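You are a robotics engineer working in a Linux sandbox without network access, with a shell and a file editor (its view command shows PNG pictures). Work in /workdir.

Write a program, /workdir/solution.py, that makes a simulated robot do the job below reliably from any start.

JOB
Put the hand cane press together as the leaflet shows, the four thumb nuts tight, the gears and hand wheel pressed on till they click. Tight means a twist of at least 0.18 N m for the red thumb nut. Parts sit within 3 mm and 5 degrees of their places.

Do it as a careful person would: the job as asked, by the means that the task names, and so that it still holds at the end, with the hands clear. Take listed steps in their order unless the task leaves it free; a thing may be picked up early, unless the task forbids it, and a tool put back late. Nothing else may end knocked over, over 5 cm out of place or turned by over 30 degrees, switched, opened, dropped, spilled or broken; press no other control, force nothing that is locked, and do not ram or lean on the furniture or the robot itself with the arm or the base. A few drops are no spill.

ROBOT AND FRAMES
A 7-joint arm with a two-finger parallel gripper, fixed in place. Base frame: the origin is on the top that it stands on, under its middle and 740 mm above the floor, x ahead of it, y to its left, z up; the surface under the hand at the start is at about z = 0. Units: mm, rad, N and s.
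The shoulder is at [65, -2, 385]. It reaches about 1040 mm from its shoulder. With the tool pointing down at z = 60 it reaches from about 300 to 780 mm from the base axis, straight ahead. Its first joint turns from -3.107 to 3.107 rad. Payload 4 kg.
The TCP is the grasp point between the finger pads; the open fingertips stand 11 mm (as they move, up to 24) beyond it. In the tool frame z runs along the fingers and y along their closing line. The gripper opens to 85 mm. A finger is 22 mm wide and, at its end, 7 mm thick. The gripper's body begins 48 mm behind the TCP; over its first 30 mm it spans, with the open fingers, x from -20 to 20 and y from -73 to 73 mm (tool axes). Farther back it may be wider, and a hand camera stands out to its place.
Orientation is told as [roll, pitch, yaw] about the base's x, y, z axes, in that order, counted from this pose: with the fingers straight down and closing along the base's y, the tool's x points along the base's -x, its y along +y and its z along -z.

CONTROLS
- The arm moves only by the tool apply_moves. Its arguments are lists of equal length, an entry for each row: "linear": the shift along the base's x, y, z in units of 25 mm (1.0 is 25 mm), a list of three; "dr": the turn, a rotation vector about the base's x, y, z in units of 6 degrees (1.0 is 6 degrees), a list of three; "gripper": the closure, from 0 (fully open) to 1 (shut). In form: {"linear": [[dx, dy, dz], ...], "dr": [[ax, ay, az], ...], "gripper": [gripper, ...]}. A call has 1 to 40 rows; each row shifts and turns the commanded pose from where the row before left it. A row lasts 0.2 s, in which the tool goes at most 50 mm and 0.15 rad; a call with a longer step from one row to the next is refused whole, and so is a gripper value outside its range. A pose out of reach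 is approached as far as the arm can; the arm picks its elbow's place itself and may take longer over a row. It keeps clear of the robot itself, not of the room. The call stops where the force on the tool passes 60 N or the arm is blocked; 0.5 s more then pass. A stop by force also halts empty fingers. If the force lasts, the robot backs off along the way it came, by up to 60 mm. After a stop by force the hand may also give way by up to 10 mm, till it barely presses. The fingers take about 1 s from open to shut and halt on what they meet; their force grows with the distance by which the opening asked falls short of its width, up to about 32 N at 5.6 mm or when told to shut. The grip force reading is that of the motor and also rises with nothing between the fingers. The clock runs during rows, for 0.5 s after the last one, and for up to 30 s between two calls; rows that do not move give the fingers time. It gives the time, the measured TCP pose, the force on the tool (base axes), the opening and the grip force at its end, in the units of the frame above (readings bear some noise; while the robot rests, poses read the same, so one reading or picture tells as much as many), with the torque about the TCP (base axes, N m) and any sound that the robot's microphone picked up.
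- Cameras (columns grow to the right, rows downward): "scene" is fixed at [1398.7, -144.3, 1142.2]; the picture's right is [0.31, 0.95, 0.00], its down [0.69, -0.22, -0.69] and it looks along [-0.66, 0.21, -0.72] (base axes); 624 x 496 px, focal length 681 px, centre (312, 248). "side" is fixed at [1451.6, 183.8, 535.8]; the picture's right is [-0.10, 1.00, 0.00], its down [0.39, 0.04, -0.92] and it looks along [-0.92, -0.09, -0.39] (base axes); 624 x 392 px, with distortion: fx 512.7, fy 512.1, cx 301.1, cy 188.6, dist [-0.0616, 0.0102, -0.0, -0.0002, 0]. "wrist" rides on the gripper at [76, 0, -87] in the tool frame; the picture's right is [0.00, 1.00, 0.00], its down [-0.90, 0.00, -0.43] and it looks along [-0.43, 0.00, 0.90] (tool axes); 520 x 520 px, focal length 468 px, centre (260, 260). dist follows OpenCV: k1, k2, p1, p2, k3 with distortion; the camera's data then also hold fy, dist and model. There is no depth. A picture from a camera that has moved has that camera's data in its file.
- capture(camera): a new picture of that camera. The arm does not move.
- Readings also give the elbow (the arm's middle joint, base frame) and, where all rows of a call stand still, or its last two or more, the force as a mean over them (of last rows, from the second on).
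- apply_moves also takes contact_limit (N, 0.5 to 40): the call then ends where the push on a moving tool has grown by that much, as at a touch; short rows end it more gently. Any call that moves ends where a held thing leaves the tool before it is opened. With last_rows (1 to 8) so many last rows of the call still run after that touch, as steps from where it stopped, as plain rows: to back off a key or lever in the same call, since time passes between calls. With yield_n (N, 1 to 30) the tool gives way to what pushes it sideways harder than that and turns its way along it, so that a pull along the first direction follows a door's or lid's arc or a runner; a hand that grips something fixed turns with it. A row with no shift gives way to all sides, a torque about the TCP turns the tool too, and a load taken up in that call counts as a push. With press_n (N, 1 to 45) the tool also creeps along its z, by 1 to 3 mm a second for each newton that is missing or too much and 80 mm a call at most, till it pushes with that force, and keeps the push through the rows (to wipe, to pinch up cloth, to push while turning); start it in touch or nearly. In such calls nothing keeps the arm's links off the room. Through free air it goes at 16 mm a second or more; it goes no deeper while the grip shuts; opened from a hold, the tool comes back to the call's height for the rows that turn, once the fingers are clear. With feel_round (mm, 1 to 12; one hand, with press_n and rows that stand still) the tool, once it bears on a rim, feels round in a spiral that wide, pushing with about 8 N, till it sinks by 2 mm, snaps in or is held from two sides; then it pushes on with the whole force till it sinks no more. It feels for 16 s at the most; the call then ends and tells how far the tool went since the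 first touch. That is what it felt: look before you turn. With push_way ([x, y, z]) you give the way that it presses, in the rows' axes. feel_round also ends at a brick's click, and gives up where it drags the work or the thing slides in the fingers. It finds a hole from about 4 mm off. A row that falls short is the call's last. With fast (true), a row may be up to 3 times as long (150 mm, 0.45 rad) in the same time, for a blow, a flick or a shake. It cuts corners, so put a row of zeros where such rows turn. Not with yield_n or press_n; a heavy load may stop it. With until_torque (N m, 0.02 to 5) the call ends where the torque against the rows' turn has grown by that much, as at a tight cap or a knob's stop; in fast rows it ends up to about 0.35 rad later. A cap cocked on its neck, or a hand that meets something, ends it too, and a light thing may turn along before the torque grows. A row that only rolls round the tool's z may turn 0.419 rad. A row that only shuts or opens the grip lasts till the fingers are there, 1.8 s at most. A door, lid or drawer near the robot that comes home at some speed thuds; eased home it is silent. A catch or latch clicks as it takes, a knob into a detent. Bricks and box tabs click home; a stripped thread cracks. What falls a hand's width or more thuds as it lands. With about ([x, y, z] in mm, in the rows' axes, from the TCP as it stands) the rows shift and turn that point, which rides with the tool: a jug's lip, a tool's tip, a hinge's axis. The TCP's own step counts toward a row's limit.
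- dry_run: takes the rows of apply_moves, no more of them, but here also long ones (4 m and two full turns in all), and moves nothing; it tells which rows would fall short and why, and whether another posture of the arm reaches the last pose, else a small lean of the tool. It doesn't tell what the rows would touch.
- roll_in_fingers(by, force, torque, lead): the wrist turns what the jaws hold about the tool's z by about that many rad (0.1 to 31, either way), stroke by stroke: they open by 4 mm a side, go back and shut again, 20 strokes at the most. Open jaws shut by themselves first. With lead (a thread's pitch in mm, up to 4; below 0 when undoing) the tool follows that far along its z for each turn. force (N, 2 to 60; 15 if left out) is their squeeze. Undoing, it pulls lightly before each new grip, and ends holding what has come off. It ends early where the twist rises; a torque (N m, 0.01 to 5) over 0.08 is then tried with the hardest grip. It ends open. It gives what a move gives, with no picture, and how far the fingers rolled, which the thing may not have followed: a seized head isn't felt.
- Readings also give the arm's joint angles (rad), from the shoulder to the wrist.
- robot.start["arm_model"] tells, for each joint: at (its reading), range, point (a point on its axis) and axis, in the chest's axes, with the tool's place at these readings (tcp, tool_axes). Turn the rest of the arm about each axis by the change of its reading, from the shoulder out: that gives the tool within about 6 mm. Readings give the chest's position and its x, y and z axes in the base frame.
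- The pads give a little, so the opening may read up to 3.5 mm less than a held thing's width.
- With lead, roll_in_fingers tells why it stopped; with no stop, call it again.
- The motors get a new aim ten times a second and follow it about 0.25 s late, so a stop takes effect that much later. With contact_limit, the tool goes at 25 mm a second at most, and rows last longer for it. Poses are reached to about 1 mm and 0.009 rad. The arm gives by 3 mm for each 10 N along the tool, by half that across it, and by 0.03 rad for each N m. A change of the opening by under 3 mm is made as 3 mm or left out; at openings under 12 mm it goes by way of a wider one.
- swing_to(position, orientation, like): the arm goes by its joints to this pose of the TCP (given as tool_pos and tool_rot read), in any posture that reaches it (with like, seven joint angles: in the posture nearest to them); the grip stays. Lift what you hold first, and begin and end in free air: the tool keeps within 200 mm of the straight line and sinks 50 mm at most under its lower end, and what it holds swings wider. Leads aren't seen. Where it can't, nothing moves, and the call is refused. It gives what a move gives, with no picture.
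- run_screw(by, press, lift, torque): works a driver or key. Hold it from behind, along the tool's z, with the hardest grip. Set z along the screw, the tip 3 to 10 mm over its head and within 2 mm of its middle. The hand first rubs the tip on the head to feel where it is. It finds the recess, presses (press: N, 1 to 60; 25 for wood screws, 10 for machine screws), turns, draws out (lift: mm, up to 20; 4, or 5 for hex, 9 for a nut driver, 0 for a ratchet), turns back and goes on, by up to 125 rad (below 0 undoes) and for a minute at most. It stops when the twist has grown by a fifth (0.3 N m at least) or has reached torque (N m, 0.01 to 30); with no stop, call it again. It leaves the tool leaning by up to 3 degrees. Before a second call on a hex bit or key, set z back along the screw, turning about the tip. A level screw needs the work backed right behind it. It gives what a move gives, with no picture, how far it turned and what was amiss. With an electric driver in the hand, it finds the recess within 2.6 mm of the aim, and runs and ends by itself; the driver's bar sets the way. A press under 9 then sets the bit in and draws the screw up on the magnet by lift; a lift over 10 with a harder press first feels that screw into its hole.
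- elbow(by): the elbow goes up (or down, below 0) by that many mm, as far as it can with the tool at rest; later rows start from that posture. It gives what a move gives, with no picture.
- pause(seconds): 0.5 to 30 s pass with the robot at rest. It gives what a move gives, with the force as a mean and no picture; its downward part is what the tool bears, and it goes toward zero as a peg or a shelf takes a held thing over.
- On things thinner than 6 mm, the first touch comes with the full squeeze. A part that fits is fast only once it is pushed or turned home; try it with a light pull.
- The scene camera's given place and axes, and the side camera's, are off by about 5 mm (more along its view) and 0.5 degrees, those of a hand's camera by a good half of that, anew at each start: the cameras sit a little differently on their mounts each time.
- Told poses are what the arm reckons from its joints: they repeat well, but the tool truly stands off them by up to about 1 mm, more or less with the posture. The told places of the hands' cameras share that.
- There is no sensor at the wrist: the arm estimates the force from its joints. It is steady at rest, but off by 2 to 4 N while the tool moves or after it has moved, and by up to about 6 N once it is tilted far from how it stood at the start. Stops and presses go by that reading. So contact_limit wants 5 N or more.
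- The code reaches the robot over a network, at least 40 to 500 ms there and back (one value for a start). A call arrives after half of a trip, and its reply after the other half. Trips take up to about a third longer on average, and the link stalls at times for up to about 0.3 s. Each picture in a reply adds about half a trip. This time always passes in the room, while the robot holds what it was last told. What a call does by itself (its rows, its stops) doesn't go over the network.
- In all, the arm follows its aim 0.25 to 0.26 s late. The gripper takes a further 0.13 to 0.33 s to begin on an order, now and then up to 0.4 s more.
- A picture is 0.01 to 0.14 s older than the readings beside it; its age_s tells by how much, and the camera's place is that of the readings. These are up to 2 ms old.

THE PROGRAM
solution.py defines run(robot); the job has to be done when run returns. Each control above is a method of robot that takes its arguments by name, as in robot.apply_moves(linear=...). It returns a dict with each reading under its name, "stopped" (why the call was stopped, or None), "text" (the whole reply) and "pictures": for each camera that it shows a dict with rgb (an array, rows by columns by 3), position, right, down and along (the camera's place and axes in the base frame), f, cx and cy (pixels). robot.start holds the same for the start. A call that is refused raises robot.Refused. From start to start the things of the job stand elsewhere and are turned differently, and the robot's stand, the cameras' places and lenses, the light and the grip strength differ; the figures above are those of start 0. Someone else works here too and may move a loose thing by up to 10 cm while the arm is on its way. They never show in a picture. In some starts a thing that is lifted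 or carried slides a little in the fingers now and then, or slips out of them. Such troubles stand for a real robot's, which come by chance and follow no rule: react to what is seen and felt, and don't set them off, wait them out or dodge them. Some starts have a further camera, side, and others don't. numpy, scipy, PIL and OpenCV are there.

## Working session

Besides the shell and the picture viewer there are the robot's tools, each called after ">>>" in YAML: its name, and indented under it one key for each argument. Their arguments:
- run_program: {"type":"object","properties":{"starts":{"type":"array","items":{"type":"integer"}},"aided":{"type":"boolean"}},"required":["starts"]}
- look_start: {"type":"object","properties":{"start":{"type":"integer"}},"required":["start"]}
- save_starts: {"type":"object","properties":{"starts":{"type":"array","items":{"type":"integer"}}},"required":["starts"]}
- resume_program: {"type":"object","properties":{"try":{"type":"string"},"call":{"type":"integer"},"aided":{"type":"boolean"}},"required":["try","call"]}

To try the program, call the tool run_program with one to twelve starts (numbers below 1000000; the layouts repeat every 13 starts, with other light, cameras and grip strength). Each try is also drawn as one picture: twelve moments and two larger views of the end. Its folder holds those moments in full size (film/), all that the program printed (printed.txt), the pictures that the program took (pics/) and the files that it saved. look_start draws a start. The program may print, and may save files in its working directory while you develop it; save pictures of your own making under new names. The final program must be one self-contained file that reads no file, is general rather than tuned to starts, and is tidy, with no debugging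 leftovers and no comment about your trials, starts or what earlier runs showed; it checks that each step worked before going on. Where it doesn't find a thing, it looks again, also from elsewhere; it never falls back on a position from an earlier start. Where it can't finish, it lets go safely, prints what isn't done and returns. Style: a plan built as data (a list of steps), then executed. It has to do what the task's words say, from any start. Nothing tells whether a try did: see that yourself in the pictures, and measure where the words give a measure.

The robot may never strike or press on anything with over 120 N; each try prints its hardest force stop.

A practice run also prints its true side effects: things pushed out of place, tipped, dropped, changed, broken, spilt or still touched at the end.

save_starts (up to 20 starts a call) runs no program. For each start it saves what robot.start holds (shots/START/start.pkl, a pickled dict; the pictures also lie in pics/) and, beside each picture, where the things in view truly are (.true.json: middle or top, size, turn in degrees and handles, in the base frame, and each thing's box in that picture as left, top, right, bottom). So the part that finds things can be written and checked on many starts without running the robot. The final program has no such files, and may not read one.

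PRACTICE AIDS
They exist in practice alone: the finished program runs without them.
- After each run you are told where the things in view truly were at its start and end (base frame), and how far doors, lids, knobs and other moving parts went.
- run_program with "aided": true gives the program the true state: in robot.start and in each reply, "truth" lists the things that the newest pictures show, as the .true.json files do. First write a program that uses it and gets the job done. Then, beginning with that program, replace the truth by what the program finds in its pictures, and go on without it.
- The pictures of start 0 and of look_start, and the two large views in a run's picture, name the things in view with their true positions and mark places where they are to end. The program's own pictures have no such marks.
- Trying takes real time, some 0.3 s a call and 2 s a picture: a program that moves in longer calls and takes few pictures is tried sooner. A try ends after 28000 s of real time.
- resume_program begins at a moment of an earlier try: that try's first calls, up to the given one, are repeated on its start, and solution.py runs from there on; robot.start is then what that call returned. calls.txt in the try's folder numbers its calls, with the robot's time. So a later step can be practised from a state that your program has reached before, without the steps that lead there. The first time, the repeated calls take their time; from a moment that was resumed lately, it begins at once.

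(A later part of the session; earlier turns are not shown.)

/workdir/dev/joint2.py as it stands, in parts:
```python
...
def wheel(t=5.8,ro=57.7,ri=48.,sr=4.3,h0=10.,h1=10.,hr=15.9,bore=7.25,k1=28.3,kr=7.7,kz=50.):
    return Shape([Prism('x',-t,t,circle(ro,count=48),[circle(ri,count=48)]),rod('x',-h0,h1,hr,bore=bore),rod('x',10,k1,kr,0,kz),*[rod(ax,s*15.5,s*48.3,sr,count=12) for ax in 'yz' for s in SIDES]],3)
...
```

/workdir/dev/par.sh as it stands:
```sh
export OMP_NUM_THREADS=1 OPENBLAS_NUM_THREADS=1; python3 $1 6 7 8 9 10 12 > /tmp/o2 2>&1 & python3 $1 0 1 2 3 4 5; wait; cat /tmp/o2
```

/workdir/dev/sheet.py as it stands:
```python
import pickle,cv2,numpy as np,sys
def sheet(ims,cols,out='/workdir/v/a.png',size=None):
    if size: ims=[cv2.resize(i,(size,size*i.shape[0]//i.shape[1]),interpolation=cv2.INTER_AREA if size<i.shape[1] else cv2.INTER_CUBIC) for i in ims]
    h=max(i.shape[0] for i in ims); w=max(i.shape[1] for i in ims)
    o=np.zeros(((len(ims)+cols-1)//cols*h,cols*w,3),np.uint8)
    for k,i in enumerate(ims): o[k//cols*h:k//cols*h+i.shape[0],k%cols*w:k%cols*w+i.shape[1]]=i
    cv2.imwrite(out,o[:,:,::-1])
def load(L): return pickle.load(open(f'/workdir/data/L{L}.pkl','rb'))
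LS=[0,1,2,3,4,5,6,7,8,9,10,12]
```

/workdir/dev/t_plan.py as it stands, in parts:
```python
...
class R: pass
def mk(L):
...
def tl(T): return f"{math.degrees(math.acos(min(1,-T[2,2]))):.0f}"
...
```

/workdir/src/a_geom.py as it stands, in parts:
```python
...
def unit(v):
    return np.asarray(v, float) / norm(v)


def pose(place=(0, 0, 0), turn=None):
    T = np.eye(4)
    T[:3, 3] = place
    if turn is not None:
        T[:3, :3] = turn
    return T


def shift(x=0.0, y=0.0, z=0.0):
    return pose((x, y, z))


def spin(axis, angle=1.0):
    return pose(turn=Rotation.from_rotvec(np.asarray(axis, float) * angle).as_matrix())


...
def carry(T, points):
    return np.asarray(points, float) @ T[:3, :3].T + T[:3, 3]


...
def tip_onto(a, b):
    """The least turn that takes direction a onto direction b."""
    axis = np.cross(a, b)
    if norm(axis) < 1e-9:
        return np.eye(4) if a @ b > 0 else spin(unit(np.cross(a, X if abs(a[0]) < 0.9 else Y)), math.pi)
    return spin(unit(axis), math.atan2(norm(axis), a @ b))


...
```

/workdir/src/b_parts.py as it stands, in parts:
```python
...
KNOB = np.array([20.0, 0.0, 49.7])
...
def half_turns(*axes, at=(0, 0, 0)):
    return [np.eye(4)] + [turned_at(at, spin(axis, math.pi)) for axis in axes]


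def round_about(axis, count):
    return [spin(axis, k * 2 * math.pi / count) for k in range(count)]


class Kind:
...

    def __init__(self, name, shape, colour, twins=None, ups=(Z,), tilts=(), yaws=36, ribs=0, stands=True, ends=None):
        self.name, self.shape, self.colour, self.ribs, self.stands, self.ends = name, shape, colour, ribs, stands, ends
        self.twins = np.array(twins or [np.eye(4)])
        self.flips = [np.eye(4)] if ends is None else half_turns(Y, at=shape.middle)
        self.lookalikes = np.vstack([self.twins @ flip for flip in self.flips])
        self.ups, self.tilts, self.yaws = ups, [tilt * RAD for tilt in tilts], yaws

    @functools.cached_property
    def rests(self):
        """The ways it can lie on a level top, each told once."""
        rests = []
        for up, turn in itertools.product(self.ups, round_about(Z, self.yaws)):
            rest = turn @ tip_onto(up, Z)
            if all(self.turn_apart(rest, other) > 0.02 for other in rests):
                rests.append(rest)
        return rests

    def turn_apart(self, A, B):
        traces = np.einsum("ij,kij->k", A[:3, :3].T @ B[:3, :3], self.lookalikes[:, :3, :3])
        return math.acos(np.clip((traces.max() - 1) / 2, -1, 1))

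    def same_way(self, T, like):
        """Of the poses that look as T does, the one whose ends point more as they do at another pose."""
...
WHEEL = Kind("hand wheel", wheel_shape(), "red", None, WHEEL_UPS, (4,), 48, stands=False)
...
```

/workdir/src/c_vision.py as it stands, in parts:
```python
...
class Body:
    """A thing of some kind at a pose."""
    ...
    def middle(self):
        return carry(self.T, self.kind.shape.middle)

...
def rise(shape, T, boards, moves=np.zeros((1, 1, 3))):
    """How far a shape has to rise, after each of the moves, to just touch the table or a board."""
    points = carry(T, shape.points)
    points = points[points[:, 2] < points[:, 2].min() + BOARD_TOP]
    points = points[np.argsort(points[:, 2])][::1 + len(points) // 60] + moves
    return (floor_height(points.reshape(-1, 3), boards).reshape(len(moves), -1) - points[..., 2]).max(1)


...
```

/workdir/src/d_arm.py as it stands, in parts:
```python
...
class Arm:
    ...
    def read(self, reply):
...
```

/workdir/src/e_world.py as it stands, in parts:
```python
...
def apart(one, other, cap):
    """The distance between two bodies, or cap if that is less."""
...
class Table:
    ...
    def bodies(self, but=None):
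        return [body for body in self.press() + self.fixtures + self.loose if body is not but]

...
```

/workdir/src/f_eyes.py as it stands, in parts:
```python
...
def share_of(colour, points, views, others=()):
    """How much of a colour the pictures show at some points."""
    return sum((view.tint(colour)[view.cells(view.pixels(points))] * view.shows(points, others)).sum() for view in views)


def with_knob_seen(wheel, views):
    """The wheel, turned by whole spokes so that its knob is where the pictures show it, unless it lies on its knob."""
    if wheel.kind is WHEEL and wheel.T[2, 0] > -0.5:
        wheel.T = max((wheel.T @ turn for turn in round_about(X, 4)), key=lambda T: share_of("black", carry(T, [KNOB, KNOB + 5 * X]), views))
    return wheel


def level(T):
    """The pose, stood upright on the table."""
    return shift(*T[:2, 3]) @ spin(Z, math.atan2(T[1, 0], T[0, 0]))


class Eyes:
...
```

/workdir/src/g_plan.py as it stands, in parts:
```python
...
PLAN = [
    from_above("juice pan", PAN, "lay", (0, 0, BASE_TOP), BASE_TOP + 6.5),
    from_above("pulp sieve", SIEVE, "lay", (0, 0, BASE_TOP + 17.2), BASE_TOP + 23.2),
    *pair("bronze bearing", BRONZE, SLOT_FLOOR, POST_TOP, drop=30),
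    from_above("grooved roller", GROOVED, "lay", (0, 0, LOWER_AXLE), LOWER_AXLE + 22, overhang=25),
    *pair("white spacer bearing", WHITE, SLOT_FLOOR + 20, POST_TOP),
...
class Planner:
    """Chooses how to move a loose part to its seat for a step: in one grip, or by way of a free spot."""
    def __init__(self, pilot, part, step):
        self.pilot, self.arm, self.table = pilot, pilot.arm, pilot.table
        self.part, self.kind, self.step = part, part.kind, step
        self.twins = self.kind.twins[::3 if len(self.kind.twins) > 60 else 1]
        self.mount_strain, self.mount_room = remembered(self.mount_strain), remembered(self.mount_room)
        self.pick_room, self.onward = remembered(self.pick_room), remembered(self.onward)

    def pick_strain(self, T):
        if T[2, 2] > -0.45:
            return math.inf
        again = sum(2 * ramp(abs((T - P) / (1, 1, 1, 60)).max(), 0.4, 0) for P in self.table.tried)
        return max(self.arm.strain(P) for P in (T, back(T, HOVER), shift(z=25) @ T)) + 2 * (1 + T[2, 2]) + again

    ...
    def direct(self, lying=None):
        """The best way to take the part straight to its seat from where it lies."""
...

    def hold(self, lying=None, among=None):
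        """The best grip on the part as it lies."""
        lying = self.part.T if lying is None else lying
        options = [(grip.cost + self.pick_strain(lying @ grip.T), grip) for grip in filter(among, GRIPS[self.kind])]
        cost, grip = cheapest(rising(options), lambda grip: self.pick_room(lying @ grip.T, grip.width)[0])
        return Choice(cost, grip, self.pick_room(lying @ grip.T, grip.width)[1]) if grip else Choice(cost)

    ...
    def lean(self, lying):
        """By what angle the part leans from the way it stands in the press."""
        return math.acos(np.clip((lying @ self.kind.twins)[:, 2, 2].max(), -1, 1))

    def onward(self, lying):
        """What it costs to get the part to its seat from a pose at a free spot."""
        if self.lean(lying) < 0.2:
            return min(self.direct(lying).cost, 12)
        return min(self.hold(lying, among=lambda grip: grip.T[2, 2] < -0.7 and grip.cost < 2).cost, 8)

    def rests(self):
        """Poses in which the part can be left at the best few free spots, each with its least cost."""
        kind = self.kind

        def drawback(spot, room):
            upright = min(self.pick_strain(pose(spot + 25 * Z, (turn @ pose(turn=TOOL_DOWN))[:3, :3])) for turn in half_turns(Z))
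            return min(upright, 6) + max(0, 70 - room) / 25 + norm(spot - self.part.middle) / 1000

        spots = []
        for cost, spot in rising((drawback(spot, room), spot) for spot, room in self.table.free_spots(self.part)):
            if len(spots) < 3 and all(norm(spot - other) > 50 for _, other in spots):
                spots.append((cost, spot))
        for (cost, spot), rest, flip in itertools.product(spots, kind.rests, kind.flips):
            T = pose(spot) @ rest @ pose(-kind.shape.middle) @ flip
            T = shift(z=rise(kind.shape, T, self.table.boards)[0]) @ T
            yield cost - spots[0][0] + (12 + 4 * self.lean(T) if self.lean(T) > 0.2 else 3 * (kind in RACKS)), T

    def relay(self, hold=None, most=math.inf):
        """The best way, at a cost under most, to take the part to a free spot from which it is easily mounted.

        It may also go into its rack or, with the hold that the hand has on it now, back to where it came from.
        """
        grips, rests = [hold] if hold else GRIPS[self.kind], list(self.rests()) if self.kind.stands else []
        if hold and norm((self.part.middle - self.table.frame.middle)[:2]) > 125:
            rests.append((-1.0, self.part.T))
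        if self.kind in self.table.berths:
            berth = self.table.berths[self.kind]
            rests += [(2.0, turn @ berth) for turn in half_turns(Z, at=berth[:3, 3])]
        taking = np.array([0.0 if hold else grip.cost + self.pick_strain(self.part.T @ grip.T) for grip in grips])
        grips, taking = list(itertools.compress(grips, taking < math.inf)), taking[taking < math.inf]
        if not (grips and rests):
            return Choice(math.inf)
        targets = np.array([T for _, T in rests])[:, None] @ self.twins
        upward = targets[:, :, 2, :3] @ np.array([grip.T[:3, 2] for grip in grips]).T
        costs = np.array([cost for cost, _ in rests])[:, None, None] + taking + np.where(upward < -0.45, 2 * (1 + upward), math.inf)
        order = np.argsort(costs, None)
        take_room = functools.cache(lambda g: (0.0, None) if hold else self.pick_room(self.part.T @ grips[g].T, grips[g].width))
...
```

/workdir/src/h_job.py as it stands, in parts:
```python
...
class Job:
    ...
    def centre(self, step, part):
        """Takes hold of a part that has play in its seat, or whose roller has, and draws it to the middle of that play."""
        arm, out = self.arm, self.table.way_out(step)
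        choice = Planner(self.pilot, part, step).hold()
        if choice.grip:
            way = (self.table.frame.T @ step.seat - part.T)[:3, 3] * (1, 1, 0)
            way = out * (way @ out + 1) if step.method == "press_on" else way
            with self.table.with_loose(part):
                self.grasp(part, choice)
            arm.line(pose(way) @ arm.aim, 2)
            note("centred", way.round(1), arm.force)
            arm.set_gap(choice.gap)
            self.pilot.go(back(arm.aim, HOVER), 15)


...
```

```bash
cd /workdir; python3 - <<'E'
import re
p='src/f_eyes.py'; s=open(p).read()
old=s[s.index('def with_knob_seen'):s.index('def level(T)')]
new='''def with_knob_seen(wheel, views):
    """The wheel, turned by whole spokes so that its knob is where the pictures show it. It lies on its knob only if they show none."""
    if wheel.kind is WHEEL:
        knob_down = wheel.T[2, 0] < -0.5
        poses = [wheel.T @ spin(Z, math.pi * knob_down) @ turn for turn in round_about(X, 4)]
        black = [share_of("black", carry(T, [KNOB, KNOB + 5 * X]), views) for T in poses]
        if max(black) > 2.2 or not knob_down:
            wheel.T = poses[np.argmax(black)]
    return wheel


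'''
s=s.replace(old,new); open(p,'w').write(s)
p='src/g_plan.py'; s=open(p).read()
s=s.replace('''        for (cost, spot), rest, flip in itertools.product(spots, kind.rests, kind.flips):''','''        steady = [rest for rest in kind.rests if kind.stands or abs(rest[2, 0]) > 0.9]
        for (cost, spot), rest, flip in itertools.product(spots, steady, kind.flips):''')
s=s.replace("list(self.rests()) if self.kind.stands else []","list(self.rests())")
s=s.replace("grip.T[2, 2] < -0.7 and grip.cost < 2)","grip.T[2, 2] < -0.7 and grip.cost <= 2)")
open(p,'w').write(s)
E
cd dev; cat > t_fallen3.py <<'E'
from t_plan import *
for L in map(int,sys.argv[1:]):
    rng=np.random.default_rng(L)
    for up in (X,unit([-100,0,23]))*3:
        j=mk(L); t=j.table; t0=time.time()
        w=[p for p in t.loose if p.kind is WHEEL][0]; t.loose=[w]; t.seated={s.name:Body(s.kind,s.seat) for s in PLAN[:18]}
        while 1:
            T=pose(t.berths[WHEEL][:3,3]+np.r_[rng.normal(0,60,2),0])@spin(Z,rng.uniform(0,7))@tip_onto(up,Z)
            w.T=shift(z=rise(WHEEL.shape,T,t.boards)[0])@T
            if all(apart(w,b,5)>0.5 for b in t.bodies(w)): break
        st=PLAN[18]; s=f"{L} {'up' if up[0]>0 else 'down'} {w.middle.round()}"
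        for n in range(5):
            pl=Planner(j,w,st); c=pl.direct()
            if c.cost<8: break
            r=pl.relay(most=c.cost-2)
            if not r.grip: break
            s+=f" R[{c.cost:.0f}>{r.cost:.1f}:{tl(w.T@r.grip.T)},{tl(r.target@r.grip.T)} lean{pl.lean(w.T)/RAD:.0f}>{pl.lean(r.target)/RAD:.0f} {r.target[:2,3].round()}]"; w.T=r.target
        print(s,round(c.cost,1),f'{time.time()-t0:.0f}s',flush=True)
E
timeout 560 bash par.sh t_fallen3.py
```

```text
0 up [108. 488.  23.] R[inf>7.6:45,52 lean90>0 [247. 502.]] 0.0 1s
0 down [326. 549.  18.] R[inf>10.8:39,48 lean77>0 [247. 502.]] 0.0 1s
0 up [229. 589.  23.] R[inf>22.0:0,0 lean90>90 [682.  69.]] 2.2 8s
0 down [357. 579.  17.] R[inf>5.1:39,48 lean77>0 [247. 502.]] 0.0 1s
0 up [170. 525.  23.] 3.5 1s
0 down [341. 582.  18.] R[inf>27.4:8,8 lean77>77 [680.  68.]] R[inf>27.4:8,8 lean77>77 [682.  71.]] R[inf>5.1:39,48 lean77>0 [247. 502.]] 0.0 50s
1 up [ 566. -479.   23.] 3.9 0s
1 down [ 721. -241.   18.] R[inf>6.4:39,48 lean77>0 [ 729. -366.]] 1.3 1s
1 up [ 802. -343.   23.] R[inf>23.1:40,40 lean90>90 [ 104. -341.]] R[inf>5.0:54,36 lean90>0 [ 729. -366.]] 0.9 22s
1 down [ 770. -277.   17.] R[inf>27.4:8,8 lean77>77 [ 104. -368.]] R[inf>6.6:31,59 lean77>0 [ 729. -366.]] 1.3 19s
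1 up [ 827. -437.   23.] R[inf>22.9:40,40 lean90>90 [ 104. -366.]] 3.5 19s
1 down [ 810. -336.   17.] R[inf>28.0:31,31 lean77>77 [ 104. -343.]] R[inf>6.7:32,63 lean77>0 [ 729. -366.]] 1.3 23s
2 up [995. 164.  23.] R[inf>9.1:54,39 lean90>0 [889. 143.]] 3.6 1s
2 down [837. 155.  18.] R[inf>27.7:21,21 lean77>77 [ 433. -311.]] R[inf>10.1:31,59 lean77>0 [889. 143.]] 3.0 31s
2 up [928. 290.  20.] R[inf>24.0:40,40 lean90>90 [ 434. -309.]] R[inf>7.7:54,36 lean90>0 [889. 143.]] 3.6 17s
2 down [863. 257.  17.] R[inf>27.9:31,31 lean77>77 [ 433. -311.]] R[inf>10.1:31,59 lean77>0 [889. 143.]] 3.0 30s
2 up [831. 243.  28.] R[inf>9.0:54,39 lean90>0 [889. 143.]] 3.6 1s
2 down [931. 224.  17.] R[inf>28.9:50,50 lean77>77 [ 432. -311.]] R[inf>10.1:31,59 lean77>0 [889. 143.]] 3.0 26s
3 up [1013.   60.   20.] 3.7 0s
3 down [1088.  226.   10.] inf 0s
3 up [983. 246.  23.] R[inf>26.0:50,50 lean90>90 [ 410. -264.]] 2.6 7s
3 down [938.  90.  17.] R[inf>28.8:31,31 lean77>77 [ 411. -263.]] R[inf>27.4:8,8 lean77>77 [ 412. -264.]] R[inf>27.4:8,8 lean77>77 [ 411. -266.]] R[inf>11.0:31,59 lean77>0 [891. 213.]] 4.2 63s
3 up [933. 283.  23.] R[inf>24.6:40,40 lean90>90 [ 410. -264.]] 6.9 11s
3 down [832.  82.  17.] R[inf>27.4:8,8 lean77>77 [ 411. -266.]] R[inf>11.0:31,59 lean77>0 [891. 213.]] 4.2 22s
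4 up [896.  79.  28.] R[inf>23.0:30,30 lean90>90 [ 424. -274.]] 2.5 18s
4 down [994.  63.  13.] R[inf>29.6:51,51 lean77>77 [ 425. -276.]] R[inf>7.9:31,59 lean77>0 [856. 178.]] 2.7 28s
4 up [945.  68.  23.] R[inf>23.0:40,40 lean90>90 [ 424. -274.]] 2.1 16s
4 down [982. 147.  17.] R[inf>29.4:51,51 lean77>77 [ 422. -274.]] R[inf>7.9:31,59 lean77>0 [856. 178.]] 2.7 26s
4 up [781. 301.  28.] R[inf>22.2:20,20 lean90>90 [ 424. -274.]] 2.1 12s
4 down [784. 288.  18.] R[inf>7.9:31,59 lean77>0 [856. 178.]] 2.7 1s
5 up [372. 876.  20.] 5.4 0s
5 down [324. 775.  18.] R[inf>28.1:23,23 lean77>77 [421. 157.]] R[inf>27.4:8,8 lean77>77 [420. 157.]] R[inf>27.4:8,8 lean77>77 [419. 157.]] R[inf>12.7:31,59 lean77>0 [430. 780.]] 6.7 59s
5 up [363. 851.  23.] R[inf>23.5:40,40 lean90>90 [421. 155.]] 2.1 4s
5 down [312. 796.  18.] R[inf>14.0:31,59 lean77>0 [430. 780.]] 6.7 1s
5 up [464. 926.  20.] inf 0s
5 down [426. 859.  18.] inf 0s
6 up [545. 837.  20.] inf 1s
6 down [523. 821.  14.] R[inf>31.0:51,51 lean77>77 [472. 106.]] R[inf>27.4:8,8 lean77>77 [473. 104.]] R[inf>10.8:31,59 lean77>0 [482. 730.]] 4.8 34s
6 up [558. 808.  23.] R[inf>25.1:50,50 lean90>90 [471. 104.]] 2.2 6s
6 down [481. 815.  17.] R[inf>30.3:41,41 lean77>77 [472. 106.]] R[inf>27.4:8,8 lean77>77 [473. 104.]] R[inf>10.8:31,59 lean77>0 [482. 730.]] 4.8 37s
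6 up [430. 803.  23.] R[inf>9.3:45,52 lean90>0 [482. 730.]] 1.7 1s
6 down [566. 655.  18.] R[inf>27.9:31,31 lean77>77 [471. 106.]] R[inf>27.4:8,8 lean77>77 [472. 106.]] R[inf>27.4:8,8 lean77>77 [471. 106.]] R[inf>27.4:8,8 lean77>77 [472. 106.]] R[inf>27.4:8,8 lean77>77 [471. 106.]] inf 93s
7 up [818. 298.  23.] R[inf>22.5:30,30 lean90>90 [ 420. -282.]] 2.1 17s
7 down [895. 263.  17.] R[inf>10.0:39,48 lean77>0 [856. 178.]] 3.4 1s
7 up [910. 247.  23.] 4.4 0s
7 down [864. 315.  10.] R[inf>29.0:40,40 lean77>77 [ 419. -281.]] R[inf>8.8:31,59 lean77>0 [856. 178.]] 3.4 26s
7 up [819. 102.  28.] R[inf>22.1:10,10 lean90>90 [ 420. -282.]] 2.5 14s
7 down [809. 261.  18.] R[inf>11.3:32,63 lean77>0 [856. 178.]] 3.4 1s
8 up [468. 873.  23.] inf 0s
8 down [428. 674.  18.] R[inf>27.5:12,12 lean77>77 [430. 168.]] R[inf>27.4:8,8 lean77>77 [430. 168.]] R[inf>27.4:8,8 lean77>77 [432. 167.]] R[inf>11.4:31,59 lean77>0 [417. 783.]] 4.4 65s
8 up [510. 731.  28.] R[inf>13.9:63,39 lean90>0 [417. 783.]] 5.0 1s
8 down [343. 852.  18.] R[inf>29.4:42,42 lean77>77 [428. 166.]] R[inf>11.4:31,59 lean77>0 [417. 783.]] 4.4 27s
8 up [544. 785.  23.] R[inf>9.1:54,36 lean90>0 [417. 783.]] 5.0 1s
8 down [570. 832.  10.] inf 0s
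9 up [931. 284.  23.] R[inf>11.4:45,45 lean90>0 [892. 215.]] 4.1 1s
9 down [842.  94.  18.] R[inf>27.7:21,21 lean77>77 [ 441. -247.]] R[inf>11.1:31,60 lean77>0 [892. 215.]] 4.2 19s
9 up [889. 367.  20.] R[inf>9.7:54,38 lean90>0 [892. 215.]] 4.1 1s
9 down [904. 125.  18.] R[inf>28.1:31,31 lean77>77 [ 440. -246.]] R[inf>11.1:31,60 lean77>0 [892. 215.]] 4.2 25s
9 up [856. 128.  28.] 5.6 0s
9 down [820. 153.  18.] R[inf>27.5:12,12 lean77>77 [ 442. -243.]] R[inf>11.1:31,60 lean77>0 [892. 215.]] 4.2 18s
10 up [ 773. -542.   23.] R[inf>24.3:50,50 lean90>90 [ 155. -415.]] 2.6 14s
10 down [ 766. -539.   18.] R[inf>29.2:42,42 lean77>77 [ 154. -413.]] R[inf>9.2:31,59 lean77>0 [ 780. -430.]] 3.2 28s
10 up [ 816. -561.   23.] R[inf>25.1:50,50 lean90>90 [ 155. -415.]] 2.1 11s
10 down [ 723. -493.   18.] R[inf>28.0:31,31 lean77>77 [ 154. -417.]] R[inf>9.2:31,59 lean77>0 [ 780. -430.]] 3.2 25s
10 up [ 690. -493.   28.] 3.5 0s
10 down [ 801. -326.   18.] R[inf>9.2:31,59 lean77>0 [ 780. -430.]] 3.2 1s
12 up [865. 381.  20.] 4.3 0s
12 down [786. 205.  18.] R[inf>27.4:8,8 lean77>77 [ 366. -144.]] R[inf>7.8:39,48 lean77>0 [822. 284.]] 2.7 16s
12 up [928. 337.  20.] 2.9 0s
12 down [929. 310.  10.] inf 0s
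12 up [895. 381.  20.] R[inf>9.7:63,40 lean90>0 [822. 284.]] 1.3 1s
12 down [893. 351.  10.] R[inf>29.5:41,41 lean77>77 [ 365. -144.]] R[inf>8.1:31,59 lean77>0 [822. 284.]] 2.7 28s
```

```bash
cd /workdir; python3 - <<'E'
p='src/g_plan.py'; s=open(p).read()
s=s.replace('''        self.twins = self.kind.twins[::3 if len(self.kind.twins) > 60 else 1]
''','''        self.twins = self.kind.twins[::3 if len(self.kind.twins) > 60 else 1]
        berth = self.table.berths.get(self.kind)
        self.berths = [] if berth is None else [turn @ berth for turn in half_turns(Z, at=berth[:3, 3])]
''')
s=s.replace('''    def onward(self, lying):
''','''    def stands_up(self, grip):
        """Whether the part can be stood upright from a grip."""
        if self.kind.stands:
            return grip.T[2, 2] < -0.7 and grip.cost < 2
        return any(self.pick_strain(berth @ grip.T) < math.inf for berth in self.berths)

    def onward(self, lying):
''')
s=s.replace("among=lambda grip: grip.T[2, 2] < -0.7 and grip.cost <= 2).cost, 8)","among=self.stands_up).cost, 8)")
s=s.replace('''        grips, rests = [hold] if hold else GRIPS[self.kind], list(self.rests())
''','''        grips, rests = [hold] if hold else GRIPS[self.kind], [*self.rests(), *((2.0, berth) for berth in self.berths)]
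''')
s=s.replace('''        if self.kind in self.table.berths:
            berth = self.table.berths[self.kind]
            rests += [(2.0, turn @ berth) for turn in half_turns(Z, at=berth[:3, 3])]
''','')
open(p,'w').write(s)
E
cd dev; timeout 570 bash par.sh t_fallen3.py | grep -v ' up' 
```

```text
0 down [326. 549.  18.] R[inf>10.8:39,48 lean77>0 [247. 502.]] 0.0 1s
0 down [357. 579.  17.] R[inf>5.1:39,48 lean77>0 [247. 502.]] 0.0 1s
0 down [341. 582.  18.] R[inf>21.7:8,8 lean77>77 [684.  69.]] R[inf>5.3:31,59 lean77>0 [247. 502.]] 0.0 42s
1 down [ 721. -241.   18.] R[inf>6.4:39,48 lean77>0 [ 729. -366.]] 1.3 1s
1 down [ 770. -277.   17.] R[inf>21.7:8,8 lean77>77 [ 104. -368.]] R[inf>6.6:31,59 lean77>0 [ 729. -366.]] 1.3 37s
1 down [ 810. -336.   17.] R[inf>22.2:31,31 lean77>77 [ 103. -342.]] R[inf>6.6:31,59 lean77>0 [ 729. -366.]] 1.3 39s
2 down [837. 155.  18.] R[inf>21.9:21,21 lean77>77 [ 433. -311.]] R[inf>10.1:31,59 lean77>0 [889. 143.]] 3.0 43s
2 down [863. 257.  17.] R[inf>22.2:31,31 lean77>77 [ 433. -311.]] R[inf>10.1:31,59 lean77>0 [889. 143.]] 3.0 46s
2 down [931. 224.  17.] R[inf>23.2:50,50 lean77>77 [ 432. -311.]] R[inf>10.1:31,59 lean77>0 [889. 143.]] 3.0 39s
3 down [1088.  226.   10.] inf 0s
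3 down [938.  90.  17.] R[inf>23.1:31,31 lean77>77 [ 411. -262.]] R[inf>11.0:31,59 lean77>0 [891. 213.]] 4.2 39s
3 down [832.  82.  17.] R[inf>21.7:8,8 lean77>77 [ 411. -266.]] R[inf>11.0:31,59 lean77>0 [891. 213.]] 4.2 29s
4 down [994.  63.  13.] R[inf>23.9:51,51 lean77>77 [ 425. -276.]] R[inf>7.9:31,59 lean77>0 [856. 178.]] 2.7 45s
```

```bash
cd /workdir; pkill -f t_fallen3; python3 - <<'E'
p='src/g_plan.py'; s=open(p).read()
old=s[s.index('    def stands_up(self, grip):'):s.index('    def onward(self')]
s=s.replace(old,'''    @functools.cached_property
    def upright_grips(self):
        """The grips from which the part can be stood upright."""
        if self.kind.stands:
            return [grip for grip in GRIPS[self.kind] if grip.T[2, 2] < -0.7 and grip.cost < 2]
        return [grip for grip in GRIPS[self.kind] if any(self.pick_strain(berth @ grip.T) < math.inf for berth in self.berths)]

''')
s=s.replace("among=self.stands_up).cost, 8)","self.upright_grips).cost, 8)")
s=s.replace('''    def hold(self, lying=None, among=None):
        """The best grip on the part as it lies."""
        lying = self.part.T if lying is None else lying
        options = [(grip.cost + self.pick_strain(lying @ grip.T), grip) for grip in filter(among, GRIPS[self.kind])]
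''','''    def hold(self, lying, grips):
        """The best of some grips on the part at a pose."""
        options = [(grip.cost + self.pick_strain(lying @ grip.T), grip) for grip in grips]
''')
open(p,'w').write(s)
p='src/h_job.py'; s=open(p).read()
s=s.replace("Planner(self.pilot, part, step).hold()","Planner(self.pilot, part, step).hold(part.T, GRIPS[part.kind])")
open(p,'w').write(s)
E
grep -n "\.hold(" src/*.py; cd dev; export OMP_NUM_THREADS=1; (timeout 280 python3 t_fallen3.py 6 8 > /tmp/o2 &  timeout 280 python3 t_fallen3.py 3 5; wait; cat /tmp/o2)
```

```text
src/g_plan.py:218:        return min(self.hold(lying, self.upright_grips).cost, 8)
src/h_job.py:385:        choice = Planner(self.pilot, part, step).hold(part.T, GRIPS[part.kind])
3 up [1013.   60.   20.] 3.7 0s
3 down [1088.  226.   10.] inf 1s
3 up [983. 246.  23.] R[inf>26.0:50,50 lean90>90 [ 410. -264.]] 2.6 6s
3 down [938.  90.  17.] R[inf>23.1:31,31 lean77>77 [ 411. -262.]] R[inf>11.0:31,59 lean77>0 [891. 213.]] 4.2 29s
3 up [933. 283.  23.] R[inf>24.6:40,40 lean90>90 [ 410. -264.]] 6.9 11s
3 down [832.  82.  17.] R[inf>21.7:8,8 lean77>77 [ 411. -266.]] R[inf>11.0:31,59 lean77>0 [891. 213.]] 4.2 24s
5 up [372. 876.  20.] 5.4 0s
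5 down [324. 775.  18.] R[inf>22.5:23,23 lean77>77 [420. 157.]] R[inf>12.7:31,59 lean77>0 [430. 780.]] 6.7 12s
5 up [363. 851.  23.] R[inf>23.5:40,40 lean90>90 [421. 155.]] 2.1 5s
5 down [312. 796.  18.] R[inf>14.0:31,59 lean77>0 [430. 780.]] 6.7 1s
5 up [464. 926.  20.] inf 0s
5 down [426. 859.  18.] inf 0s
6 up [545. 837.  20.] inf 1s
6 down [523. 821.  14.] R[inf>25.3:51,51 lean77>77 [471. 102.]] R[inf>10.8:31,59 lean77>0 [482. 730.]] 4.8 11s
6 up [558. 808.  23.] R[inf>25.1:50,50 lean90>90 [471. 104.]] 2.2 6s
6 down [481. 815.  17.] R[inf>24.5:41,41 lean77>77 [472. 103.]] R[inf>10.8:31,59 lean77>0 [482. 730.]] 4.8 13s
6 up [430. 803.  23.] R[inf>9.3:45,52 lean90>0 [482. 730.]] 1.7 1s
6 down [566. 655.  18.] R[inf>22.7:31,31 lean77>77 [471. 106.]] R[inf>11.6:39,48 lean77>0 [482. 730.]] 4.8 25s
8 up [468. 873.  23.] inf 0s
8 down [428. 674.  18.] R[inf>21.8:12,12 lean77>77 [428. 168.]] R[inf>11.4:31,59 lean77>0 [417. 783.]] 4.4 25s
8 up [510. 731.  28.] R[inf>13.9:63,39 lean90>0 [417. 783.]] 5.0 1s
8 down [343. 852.  18.] R[inf>23.6:42,42 lean77>77 [428. 166.]] R[inf>11.4:31,59 lean77>0 [417. 783.]] 4.4 19s
8 up [544. 785.  23.] R[inf>9.1:54,36 lean90>0 [417. 783.]] 5.0 1s
8 down [570. 832.  10.] inf 0s
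```

```bash
cd /workdir; grep -n "STEP\|TROUBLE\|PRACT\|STATE" runs/032_start9/log.txt | head -30; grep -n "hand wheel" -B3 runs/032_start9/log.txt | sed -n 1,5p; head -3 runs/032_start9/calls.txt; awk 'NR>=1' runs/032_start9/log.txt | grep -B1 "STATE 18" | cut -c1-150
```

```text
2:  > STATE 16
3:  > STEP brass gear
27:  > PRACTICE DROP 150
32:  > TROUBLE the part left the fingers [740. 124. 192.]
181:  > TROUBLE the part is not in its seat [675. -65. 105.]
309:  > STATE 17
310:  > STEP black gear
334:  > PRACTICE DROP 100
339:  > TROUBLE the part left the fingers [777. 165. 142.]
439:  > STATE 18
440:  > STEP hand wheel
461:  > PRACTICE DROP 120
466:  > TROUBLE the part left the fingers [895. 230. 241.]
523:  > TROUBLE the part cannot be gripped [800.  86. 134.]
573:  > TROUBLE the part cannot be gripped [799.  86. 134.]
623:  > TROUBLE the part cannot be gripped [799.  86. 134.]
673:  > TROUBLE the part cannot be gripped [799.  86. 134.]
723:  > TROUBLE the part cannot be gripped [800.  86. 134.]
773:  > TROUBLE the part cannot be gripped [800.  85. 134.]
823:  > TROUBLE the part cannot be gripped [799.  85. 134.]
873:  > TROUBLE the part cannot be gripped [800.  86. 134.]
877:  > STATE end
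10-#8 t2253.7 apply_moves 4  p[730.6, 107.2, 125.8] f[-0.3, 0.3, -0.3] gap85.2/0.0 J0.014,-1.892  
11-#9 t2253.7 capture  {'camera': 'wrist'} 
12-  > search [('brass gear', 1.01, [733.0, 116.9, 31.1, -0.2, 0.1, 45.0])] 1.5s
13:  > search ('NONE', ['hand wheel']) 0.0s
--
1 0.1 s capture
2 5.8 s swing_to
3 6.8 s apply_moves
#326 t3079.2 apply_moves 1  p[663.4, -16.7, 261.4] f[0.5, -1.5, -0.9] gap85.2/0.0 J-0.026,0.709  {'mean force': [0.59, -1.52, -0.95]}
  > STATE 18
```

```bash
cd /workdir; echo "{'hand wheel':120}" > dev/drop.txt; cmp solution.py dev/s_dev.py
```

```text
(no output)
```

>>> resume_program:
  try: "027_start9"
  call: 817

```text
start 9: the program ran to its end; ended at 2818 s after 152 calls; force stops 0; side effects: none; picture: runs/033_start9/film.png
truly, at the start (base frame, mm): green cane press frame middle [578.0, 24.0, 95.0], turned -41.0 degrees; steel juice pan middle [228.0, -271.0, 19.0], turned 117.0 degrees; pulp sieve middle [355.0, -109.0, 19.0], turned 46.0 degrees; bronze bearing middle [332.0, -354.0, 18.0], turned 129.0 degrees; white spacer bearing middle [522.0, -161.0, 27.0], turned 138.0 degrees; black pressure bearing middle [347.0, -219.0, 27.0], turned -35.0 degrees; green yoke middle [413.0, -160.0, 14.0], turned 135.0 degrees; bronze bearing middle [379.0, -372.0, 18.0], turned 46.0 degrees; white spacer bearing middle [417.0, -333.0, 31.0], turned 46.0 degrees; black pressure bearing middle [455.0, -293.0, 27.0], turned 46.0 degrees; green yoke middle [540.0, -263.0, 14.0], turned -129.0 degrees; grooved short roller middle [734.0, 232.0, 30.0], turned 134.0 degrees; fluted long roller middle [688.0, 292.0, 30.0], turned 136.0 degrees; red thumb nut middle [773.0, 36.0, 16.0], turned 171.0 degrees; red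 thumb nut middle [846.0, 56.0, 16.0], turned -115.0 degrees; red thumb nut middle [944.0, 134.0, 11.0], turned -70.0 degrees
truly, at the end (base frame, mm): green cane press frame middle [578.0, 24.0, 95.0], turned -41.0 degrees; steel juice pan middle [577.0, 23.0, 28.0], turned -42.0 degrees; pulp sieve middle [577.0, 23.0, 44.0], turned 138.0 degrees; bronze bearing middle [626.0, -18.0, 75.0], turned -42.0 degrees; white spacer bearing middle [530.0, 67.0, 108.0], turned -42.0 degrees; black pressure bearing middle [530.0, 67.0, 150.0], turned 138.0 degrees; green yoke middle [530.0, 66.0, 174.0], turned -41.0 degrees; bronze bearing middle [530.0, 67.0, 75.0], turned -42.0 degrees; white spacer bearing middle [626.0, -19.0, 108.0], turned 138.0 degrees; black pressure bearing middle [626.0, -19.0, 150.0], turned -42.0 degrees; green yoke middle [626.0, -19.0, 174.0], turned 139.0 degrees; grooved short roller middle [584.0, 19.0, 84.0], turned -138.0 degrees; fluted long roller middle [592.0, 12.0, 130.0], turned 117.0 degrees; red thumb nut middle [644.0, 2.0, 187.0], turned -158.0 degrees; red thumb nut middle [548.0, 87.0, 187.0], turned 91.0 degrees; red thumb nut middle [512.0, 46.0, 187.0], turned -147.0 degrees
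resumed 029_start9/state_001_18.pkl
hand wheel: the part left the fingers
The press is put together.
cpu 46
```

```bash
cd /workdir; grep "  > " runs/033_start9/log.txt | cut -c1-190
```

```text
  > STATE 18
  > STEP hand wheel
  > search [('hand wheel', 1.09, [891.3, 211.8, 65.3, -0.0, 0.2, 45.0])] 3.4s
  > choice 4.25 inf
  > pick 33 2.0 [ 0.55 -0.12 -0.82]
  > hover 0.99 [ 0.79  1.15 -0.28  0.   -0.    0.  ]
  > gripped 15.6 15 [-0.02  0.08 -0.4  -0.    0.    0.  ]
  > PRACTICE DROP 120
  > TROUBLE the part left the fingers [894. 231. 241.]
  > frame 0.93 [ 0.01  0.08  0.06 -0.    0.    0.  ]
  > search [('board', 1.12, [369.9, -218.1, -1.9, 0.0, 0.1, 45.9]), ('board', 1.03, [774.8, 200.8, -1.7, -0.1, 0.0, 45.1])] 4.4s
  > search [('hand wheel', 1.07, [863.0, 150.9, 23.5, -28.2, 80.3, 44.3])] 13.1s
  > search ('NONE', []) 0.0s
  > search ('NONE', []) 0.0s
  > search ('NONE', []) 0.0s
  > search ('NONE', []) 0.0s
  > search ('NONE', []) 0.0s
  > search ('NONE', []) 0.0s
  > search ('NONE', []) 0.0s
  > search [('hand wheel', 1.04, [862.4, 150.7, 24.0, -27.7, 80.5, 45.0])] 3.4s
  > choice inf 9.69
  > pick 33 1.8 [ 0.45  0.67 -0.58]
  > hover 1.06 [-0.22 -0.04  0.96 -0.01 -0.    0.  ]
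  > gripped 16.0 15 [ 0.47 -0.47  0.34 -0.   -0.   -0.  ]
  > carried 1.08 [-2.73 -0.02 -0.63 -0.01  0.07 -0.01]
  > down stopped in row 4: the force on the tool changed by as much as was asked; the commanded pose now lies on the row's line, as far along as the tool got [-11.9   4.  -12.7   0.   -0.   
  > search [('hand wheel', 1.02, [890.5, 213.3, 65.4, 0.1, -0.2, -134.8])] 5.3s
  > choice 4.02 inf
  > pick 33 1.1 [ 0.39  0.04 -0.92]
  > hover 1.07 [-0.35 -0.03  0.06  0.   -0.    0.  ]
  > gripped 16.0 15 [-0.57  0.21  0.12  0.    0.   -0.  ]
  > sight 1.07 [ 0.25 -0.36  0.14 -0.    0.    0.  ] 0.93 [-0.145  0.078 -0.09  -0.     0.     0.   ]
  > sight 1.08 [ 0.3  -0.02  0.18 -0.   -0.   -0.  ] 0.92 [ 0.017  0.21  -0.028  0.     0.    -0.002]
  > entry [ 0.47 -0.54 -0.08 -0.   -0.   -0.  ]
  > entered None 12.5 lead 20
  > depth 1.09 [12.44  0.05  0.86 -0.    0.    0.01]
  > shoved 12 -3.4 False
  > shoved 21 -4.0 False
  > pulled -4.6 2.8139529222090407
  > depth 1.09 [-1.42 -1.33  2.    0.03 -0.06 -0.02]
  > register 0.92 [ 0.322 -0.261  0.206 -0.001  0.    -0.002]
  > check 1.0 [-1.  -1.  -0.3] 1.7 False
  > shoved 12 -2.1 True
  > register 0.88 [-0.041  0.102  0.256 -0.001  0.    -0.   ]
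  > check 1.0 [-2.3 -1.2  0. ] 1.9 True
  > pick 33 0.0 [ 0.02  0.02 -1.  ]
  > hover 0.94 [-0.11  0.77  0.52 -0.    0.   -0.  ]
  > gripped 15.6 15 [ 0.15  0.03 -0.16 -0.   -0.    0.  ]
  > centred [ 2.5 -2.2  0. ] [-1.5  0.8  0.1]
  > register 0.92 [-0.063 -0.23   0.192 -0.001  0.     0.001]
  > check 0.97 [-0.1 -0.3  0. ] 1.7 True
  > STATE end
```

View /workdir/runs/033_start9/film.png

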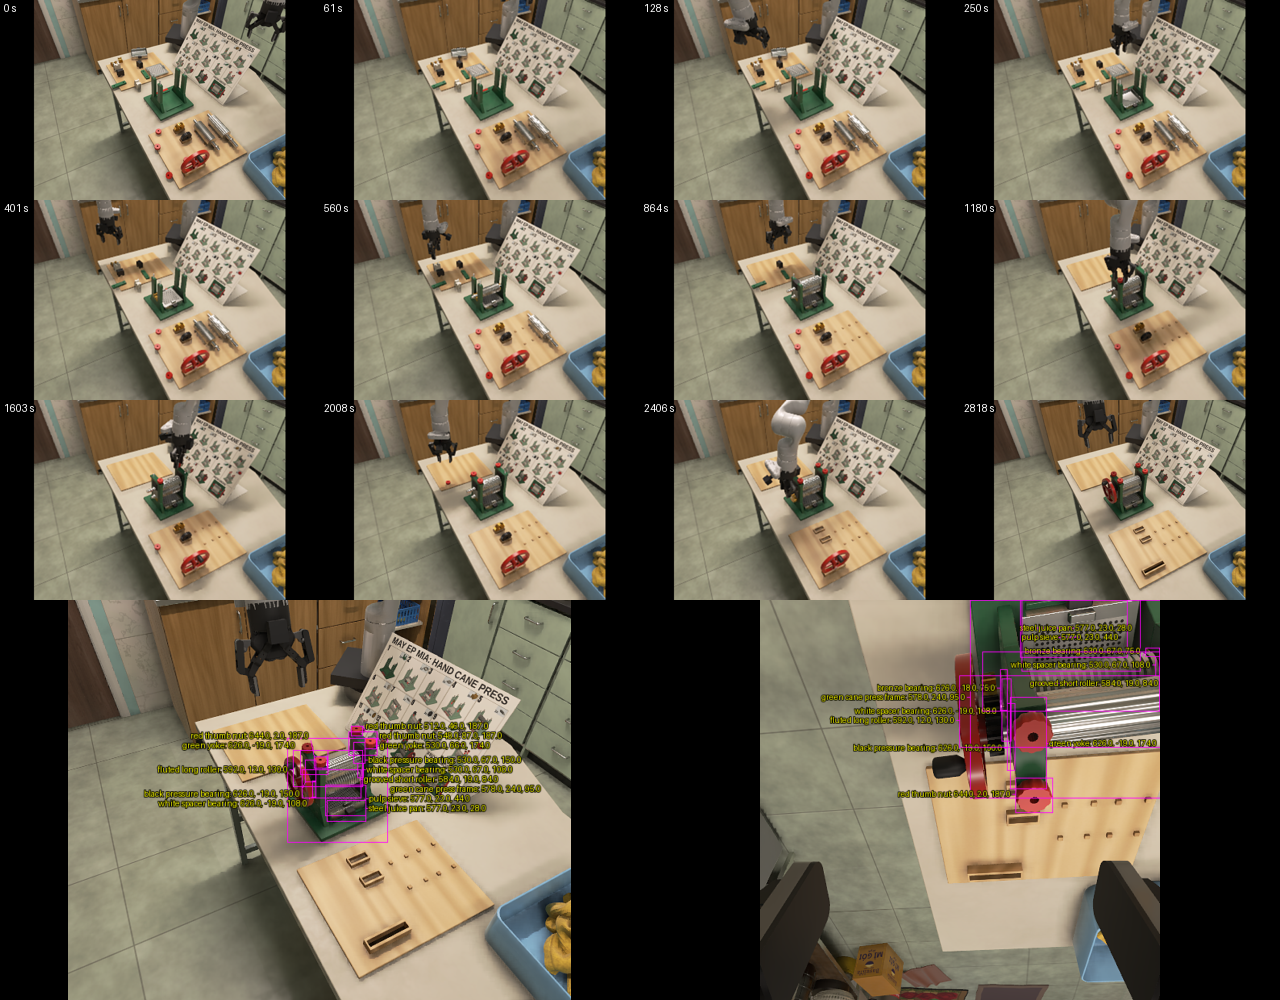

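```bash
cd /workdir; grep -B6 -A4 "  > down" runs/033_start9/log.txt | cut -c1-330; ls runs/033_start9/*carried*
```

```text
#75 t2665.8 swing_to   p[870.1, 186.5, 268.6] f[0.1, -0.1, -3.7] gap16.0/37.2 J0.017,-2.133  
#76 t2667.6 apply_moves 6  p[869.6, 186.6, 154.1] f[1.0, 1.8, -1.6] gap16.0/37.2 J-0.035,-1.969  
#77 t2667.6 capture  {'camera': 'wrist'} 
  > carried 1.08 [-2.73 -0.02 -0.63 -0.01  0.07 -0.01]
#78 t2669.6 apply_moves 2  p[871.1, 188.5, 147.7] f[0.1, -0.6, -3.4] gap16.0/38.0 J0.033,-2.089  
#79 t2670.9 apply_moves 5 {'contact_limit': 6} p[871.8, 188.4, 147.1] f[1.1, 0.1, -1.7] gap16.0/38.0 J0.026,-2.077 stopped in row 4: the force on the tool changed by as much as was asked; the commanded pose now lies on the row's line, as far along as the tool got {'stopped in row 4': "the force on the tool changed by as much as 
  > down stopped in row 4: the force on the tool changed by as much as was asked; the commanded pose now lies on the row's line, as far along as the tool got [-11.9   4.  -12.7   0.   -0.    0. ]
#80 t2672.8 apply_moves 1  p[871.1, 188.3, 146.0] f[0.5, -0.9, 0.4] gap26.8/0.0 J0.024,-2.072  {'mean force': [0.71, -0.61, -1.03]}
#81 t2674.4 apply_moves 5  p[857.9, 164.3, 176.1] f[1.4, -1.5, -0.3] gap26.8/0.1 J0.017,-2.039  
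#82 t2676.2 apply_moves 1  p[857.9, 164.4, 175.8] f[1.4, -1.5, -0.2] gap85.2/0.0 J0.017,-2.039  {'mean force': [1.44, -1.5, -0.16]}
#83 t2677.1 apply_moves 1  p[858.0, 164.4, 176.7] f[1.2, -1.4, -0.3] gap85.2/0.1 J0.017,-2.04  
runs/033_start9/o077_carried.jpg
```

```bash
cd /workdir/dev; timeout 570 bash par.sh t_plan.py | cut -c1-600
```

```text
0 jui 0.2 | pul 2.0(12,12) | bro 1.0 | bro 1.8 | gro 1.4 | whi 0.3 | whi 2.1(0,0) | flu 2.0(20,25) | bla 0.1 | bla 0.7 | yok 0.6 | yok 3.0(0,0) | thu 0.1 | thu 0.1 | thu 0.3 | thu R[inf>2.2:17,30 lean46>0] 0.1<7s> | bra 1.1 | bla 0.6 | han 0.0 | 31
1 jui 3.4(12,12) | pul 4.8(12,12) | bro 1.7 | bro R[inf>1.7:15,15 lean0>0] 0.3<8s> | gro 0.5 | whi 1.3 | whi 2.0(0,0) | flu 0.1 | bla 0.7 | bla 0.7 | yok 2.0(0,0) | yok 2.2(0,0) | thu 0.1<5s> | thu 0.1<5s> | thu R[inf>3.3:30,30 lean1>0] 0.1<12s> | thu R[inf>1.5:21,30 lean50>0] 0.1<11s> | bra 4.2(15,23) | bla 0.9 | han 1.3 | 51
2 jui 3.5(0,0) | pul 3.5(12,12) | bro 0.7 | bro 0.8 | gro 0.0 | whi 0.3 | whi 0.8 | flu 0.0 | bla 0.1 | bla 0.2 | yok 0.7 | yok 0.8 | thu 0.2<5s> | thu R[inf>1.6:29,30 lean1>0] 0.1<9s> | thu R[inf>1.2:14,15 lean1>0] 0.1<8s> | thu R[inf>1.4:15,30 lean45>0] 0.1<10s> | bra 5.1(9,10)<10s> | bla 2.7(10,27) | han 3.0(34,35) | 48
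3 jui 3.6(12,12) | pul 4.2(12,12) | bro 0.3 | bro 1.6 | gro 0.9 | whi 0.3 | whi 1.2 | flu 0.0 | bla 0.1 | bla 0.7 | yok 0.7 | yok 2.1(0,0) | thu 0.1 | thu 1.6 | thu R[inf>1.9:29,30 lean1>0] 0.1 | thu R[inf>1.6:29,30 lean1>0] 0.1 | bra 5.3(0,0)<10s> | bla 4.5(9,9)<6s> | han 4.2(35,35) | 30
4 jui 3.6(12,12) | pul 4.5(12,12) | bro 0.3 | bro 1.1 | gro 0.0 | whi 0.3 | whi 1.1 | flu 0.0 | bla 0.1 | bla 0.7 | yok 0.7 | yok 1.2 | thu 1.5 | thu R[inf>1.6:29,30 lean1>0] 0.1<6s> | thu R[inf>1.3:14,15 lean1>0] 0.2<7s> | thu R[inf>1.2:11,15 lean4>0] 0.1<7s> | bra 3.0(10,10)<4s> | bla 1.4 | han 2.7(23,23) | 32
5 jui 4.1(24,24) | pul 3.2(12,12) | bro 1.8 | bro R[inf>1.4:15,15 lean0>0] 0.3 | gro 1.5 | whi 0.9 | whi R[inf>21.9:0,0 lean90>90] R[inf>3.4:45,45 lean90>0] 0.3<27s> | flu 0.5 | bla 0.7 | bla 2.2(10,10) | yok 0.7 | yok 1.9 | thu 0.1 | thu 1.8 | thu R[inf>1.8:14,15 lean1>0] 0.1<5s> | thu R[inf>1.8:29,30 lean1>0] 0.1<6s> | bra 5.7(0,0)<75s> | bla 4.9(9,9) | han 6.7(31,31) | 129
6 jui 3.7(24,24) | pul 3.6(12,12) | bro 0.3 | bro 1.7 | gro 0.2 | whi 0.3 | whi 0.3 | flu 0.0 | bla 0.1 | bla 0.7 | yok 0.7 | yok 1.3 | thu R[inf>1.3:15,15 lean0>0] 0.1 | thu R[inf>1.6:30,30 lean1>0] 0.1 | thu R[inf>1.2:14,15 lean1>0] 0.1 | thu R[inf>17.3:15,30 lean90>45] 0.7<12s> | bra 5.2(9,10)<12s> | bla 2.9(10,27)<6s> | han 4.8(35,35) | 44
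7 jui 3.6(12,12) | pul 4.4(12,12) | bro 0.3 | bro 1.6 | gro 0.0 | whi 1.0 | whi 1.5 | flu 0.0 | bla 0.1 | bla 0.7 | yok 1.2 | yok 1.3 | thu 0.2 | thu 0.2 | thu R[inf>1.3:14,15 lean1>0] 0.2<8s> | thu R[inf>1.6:29,30 lean1>0] 0.1<6s> | bra 3.0(9,10)<5s> | bla 1.4 | han 3.4(23,23) | 29
8 jui 3.3(24,24) | pul 3.7(12,12) | bro 1.4 | bro R[inf>1.3:20,20 lean2>0] 0.3 | gro 1.0 | whi 1.1 | whi R[inf>1.4:15,15 lean0>0] 0.3 | flu 0.0 | bla 0.7 | bla 0.9 | yok 1.5 | yok 1.9 | thu 0.1<4s> | thu 1.1 | thu 2.0 | thu R[inf>1.9:29,30 lean1>0] 0.1<6s> | bra 6.4(1,0)<86s> | bla 4.5(9,9) | han 4.4(35,35) | 115
9 jui 2.4(6,12) | pul 3.5(12,12) | bro 0.4 | bro 0.9 | gro 0.9 | whi 0.3 | whi 0.3 | flu 0.0 | bla 0.1 | bla 1.8 | yok 0.6 | yok 2.2(0,0) | thu 1.5 | thu R[inf>1.6:30,30 lean0>0] 0.1<5s> | thu R[inf>1.6:28,30 lean2>0] 0.1<6s> | thu R[inf>28.5:46,17 lean43>45] 0.7<21s> | bra 5.5(1,0)<116s> | bla 4.4(9,9)<5s> | han 4.2(35,34) | 160
10 jui 3.9(12,12) | pul 4.9(12,12) | bro 0.5 | bro 1.5 | gro 0.0 | whi 0.3 | whi 1.3 | flu 0.0 | bla 0.1 | bla 0.7 | yok 0.7 | yok 1.2 | thu 0.2<4s> | thu 0.3 | thu 1.0 | thu R[inf>1.5:17,30 lean14>0] 0.1<4s> | bra 4.3(10,10) | bla 2.7(10,28)<4s> | han 3.2(35,35) | 24
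12 jui 4.9(24,24) | pul 4.4(12,12) | bro 2.5(0,0) | bro R[inf>1.3:20,20 lean1>0] 0.3 | gro 0.0 | whi 0.3 | whi 1.1 | flu 0.0 | bla 0.7 | bla 2.2(20,20) | yok 1.8 | yok 2.4(10,10) | thu 0.2 | thu 2.0(0,0) | thu R[inf>1.2:15,15 lean1>0] 0.1 | thu R[inf>3.0:22,60 lean47>0] 0.1<5s> | bra 4.4(9,10) | bla 1.5 | han 2.7(34,35) | 25
```

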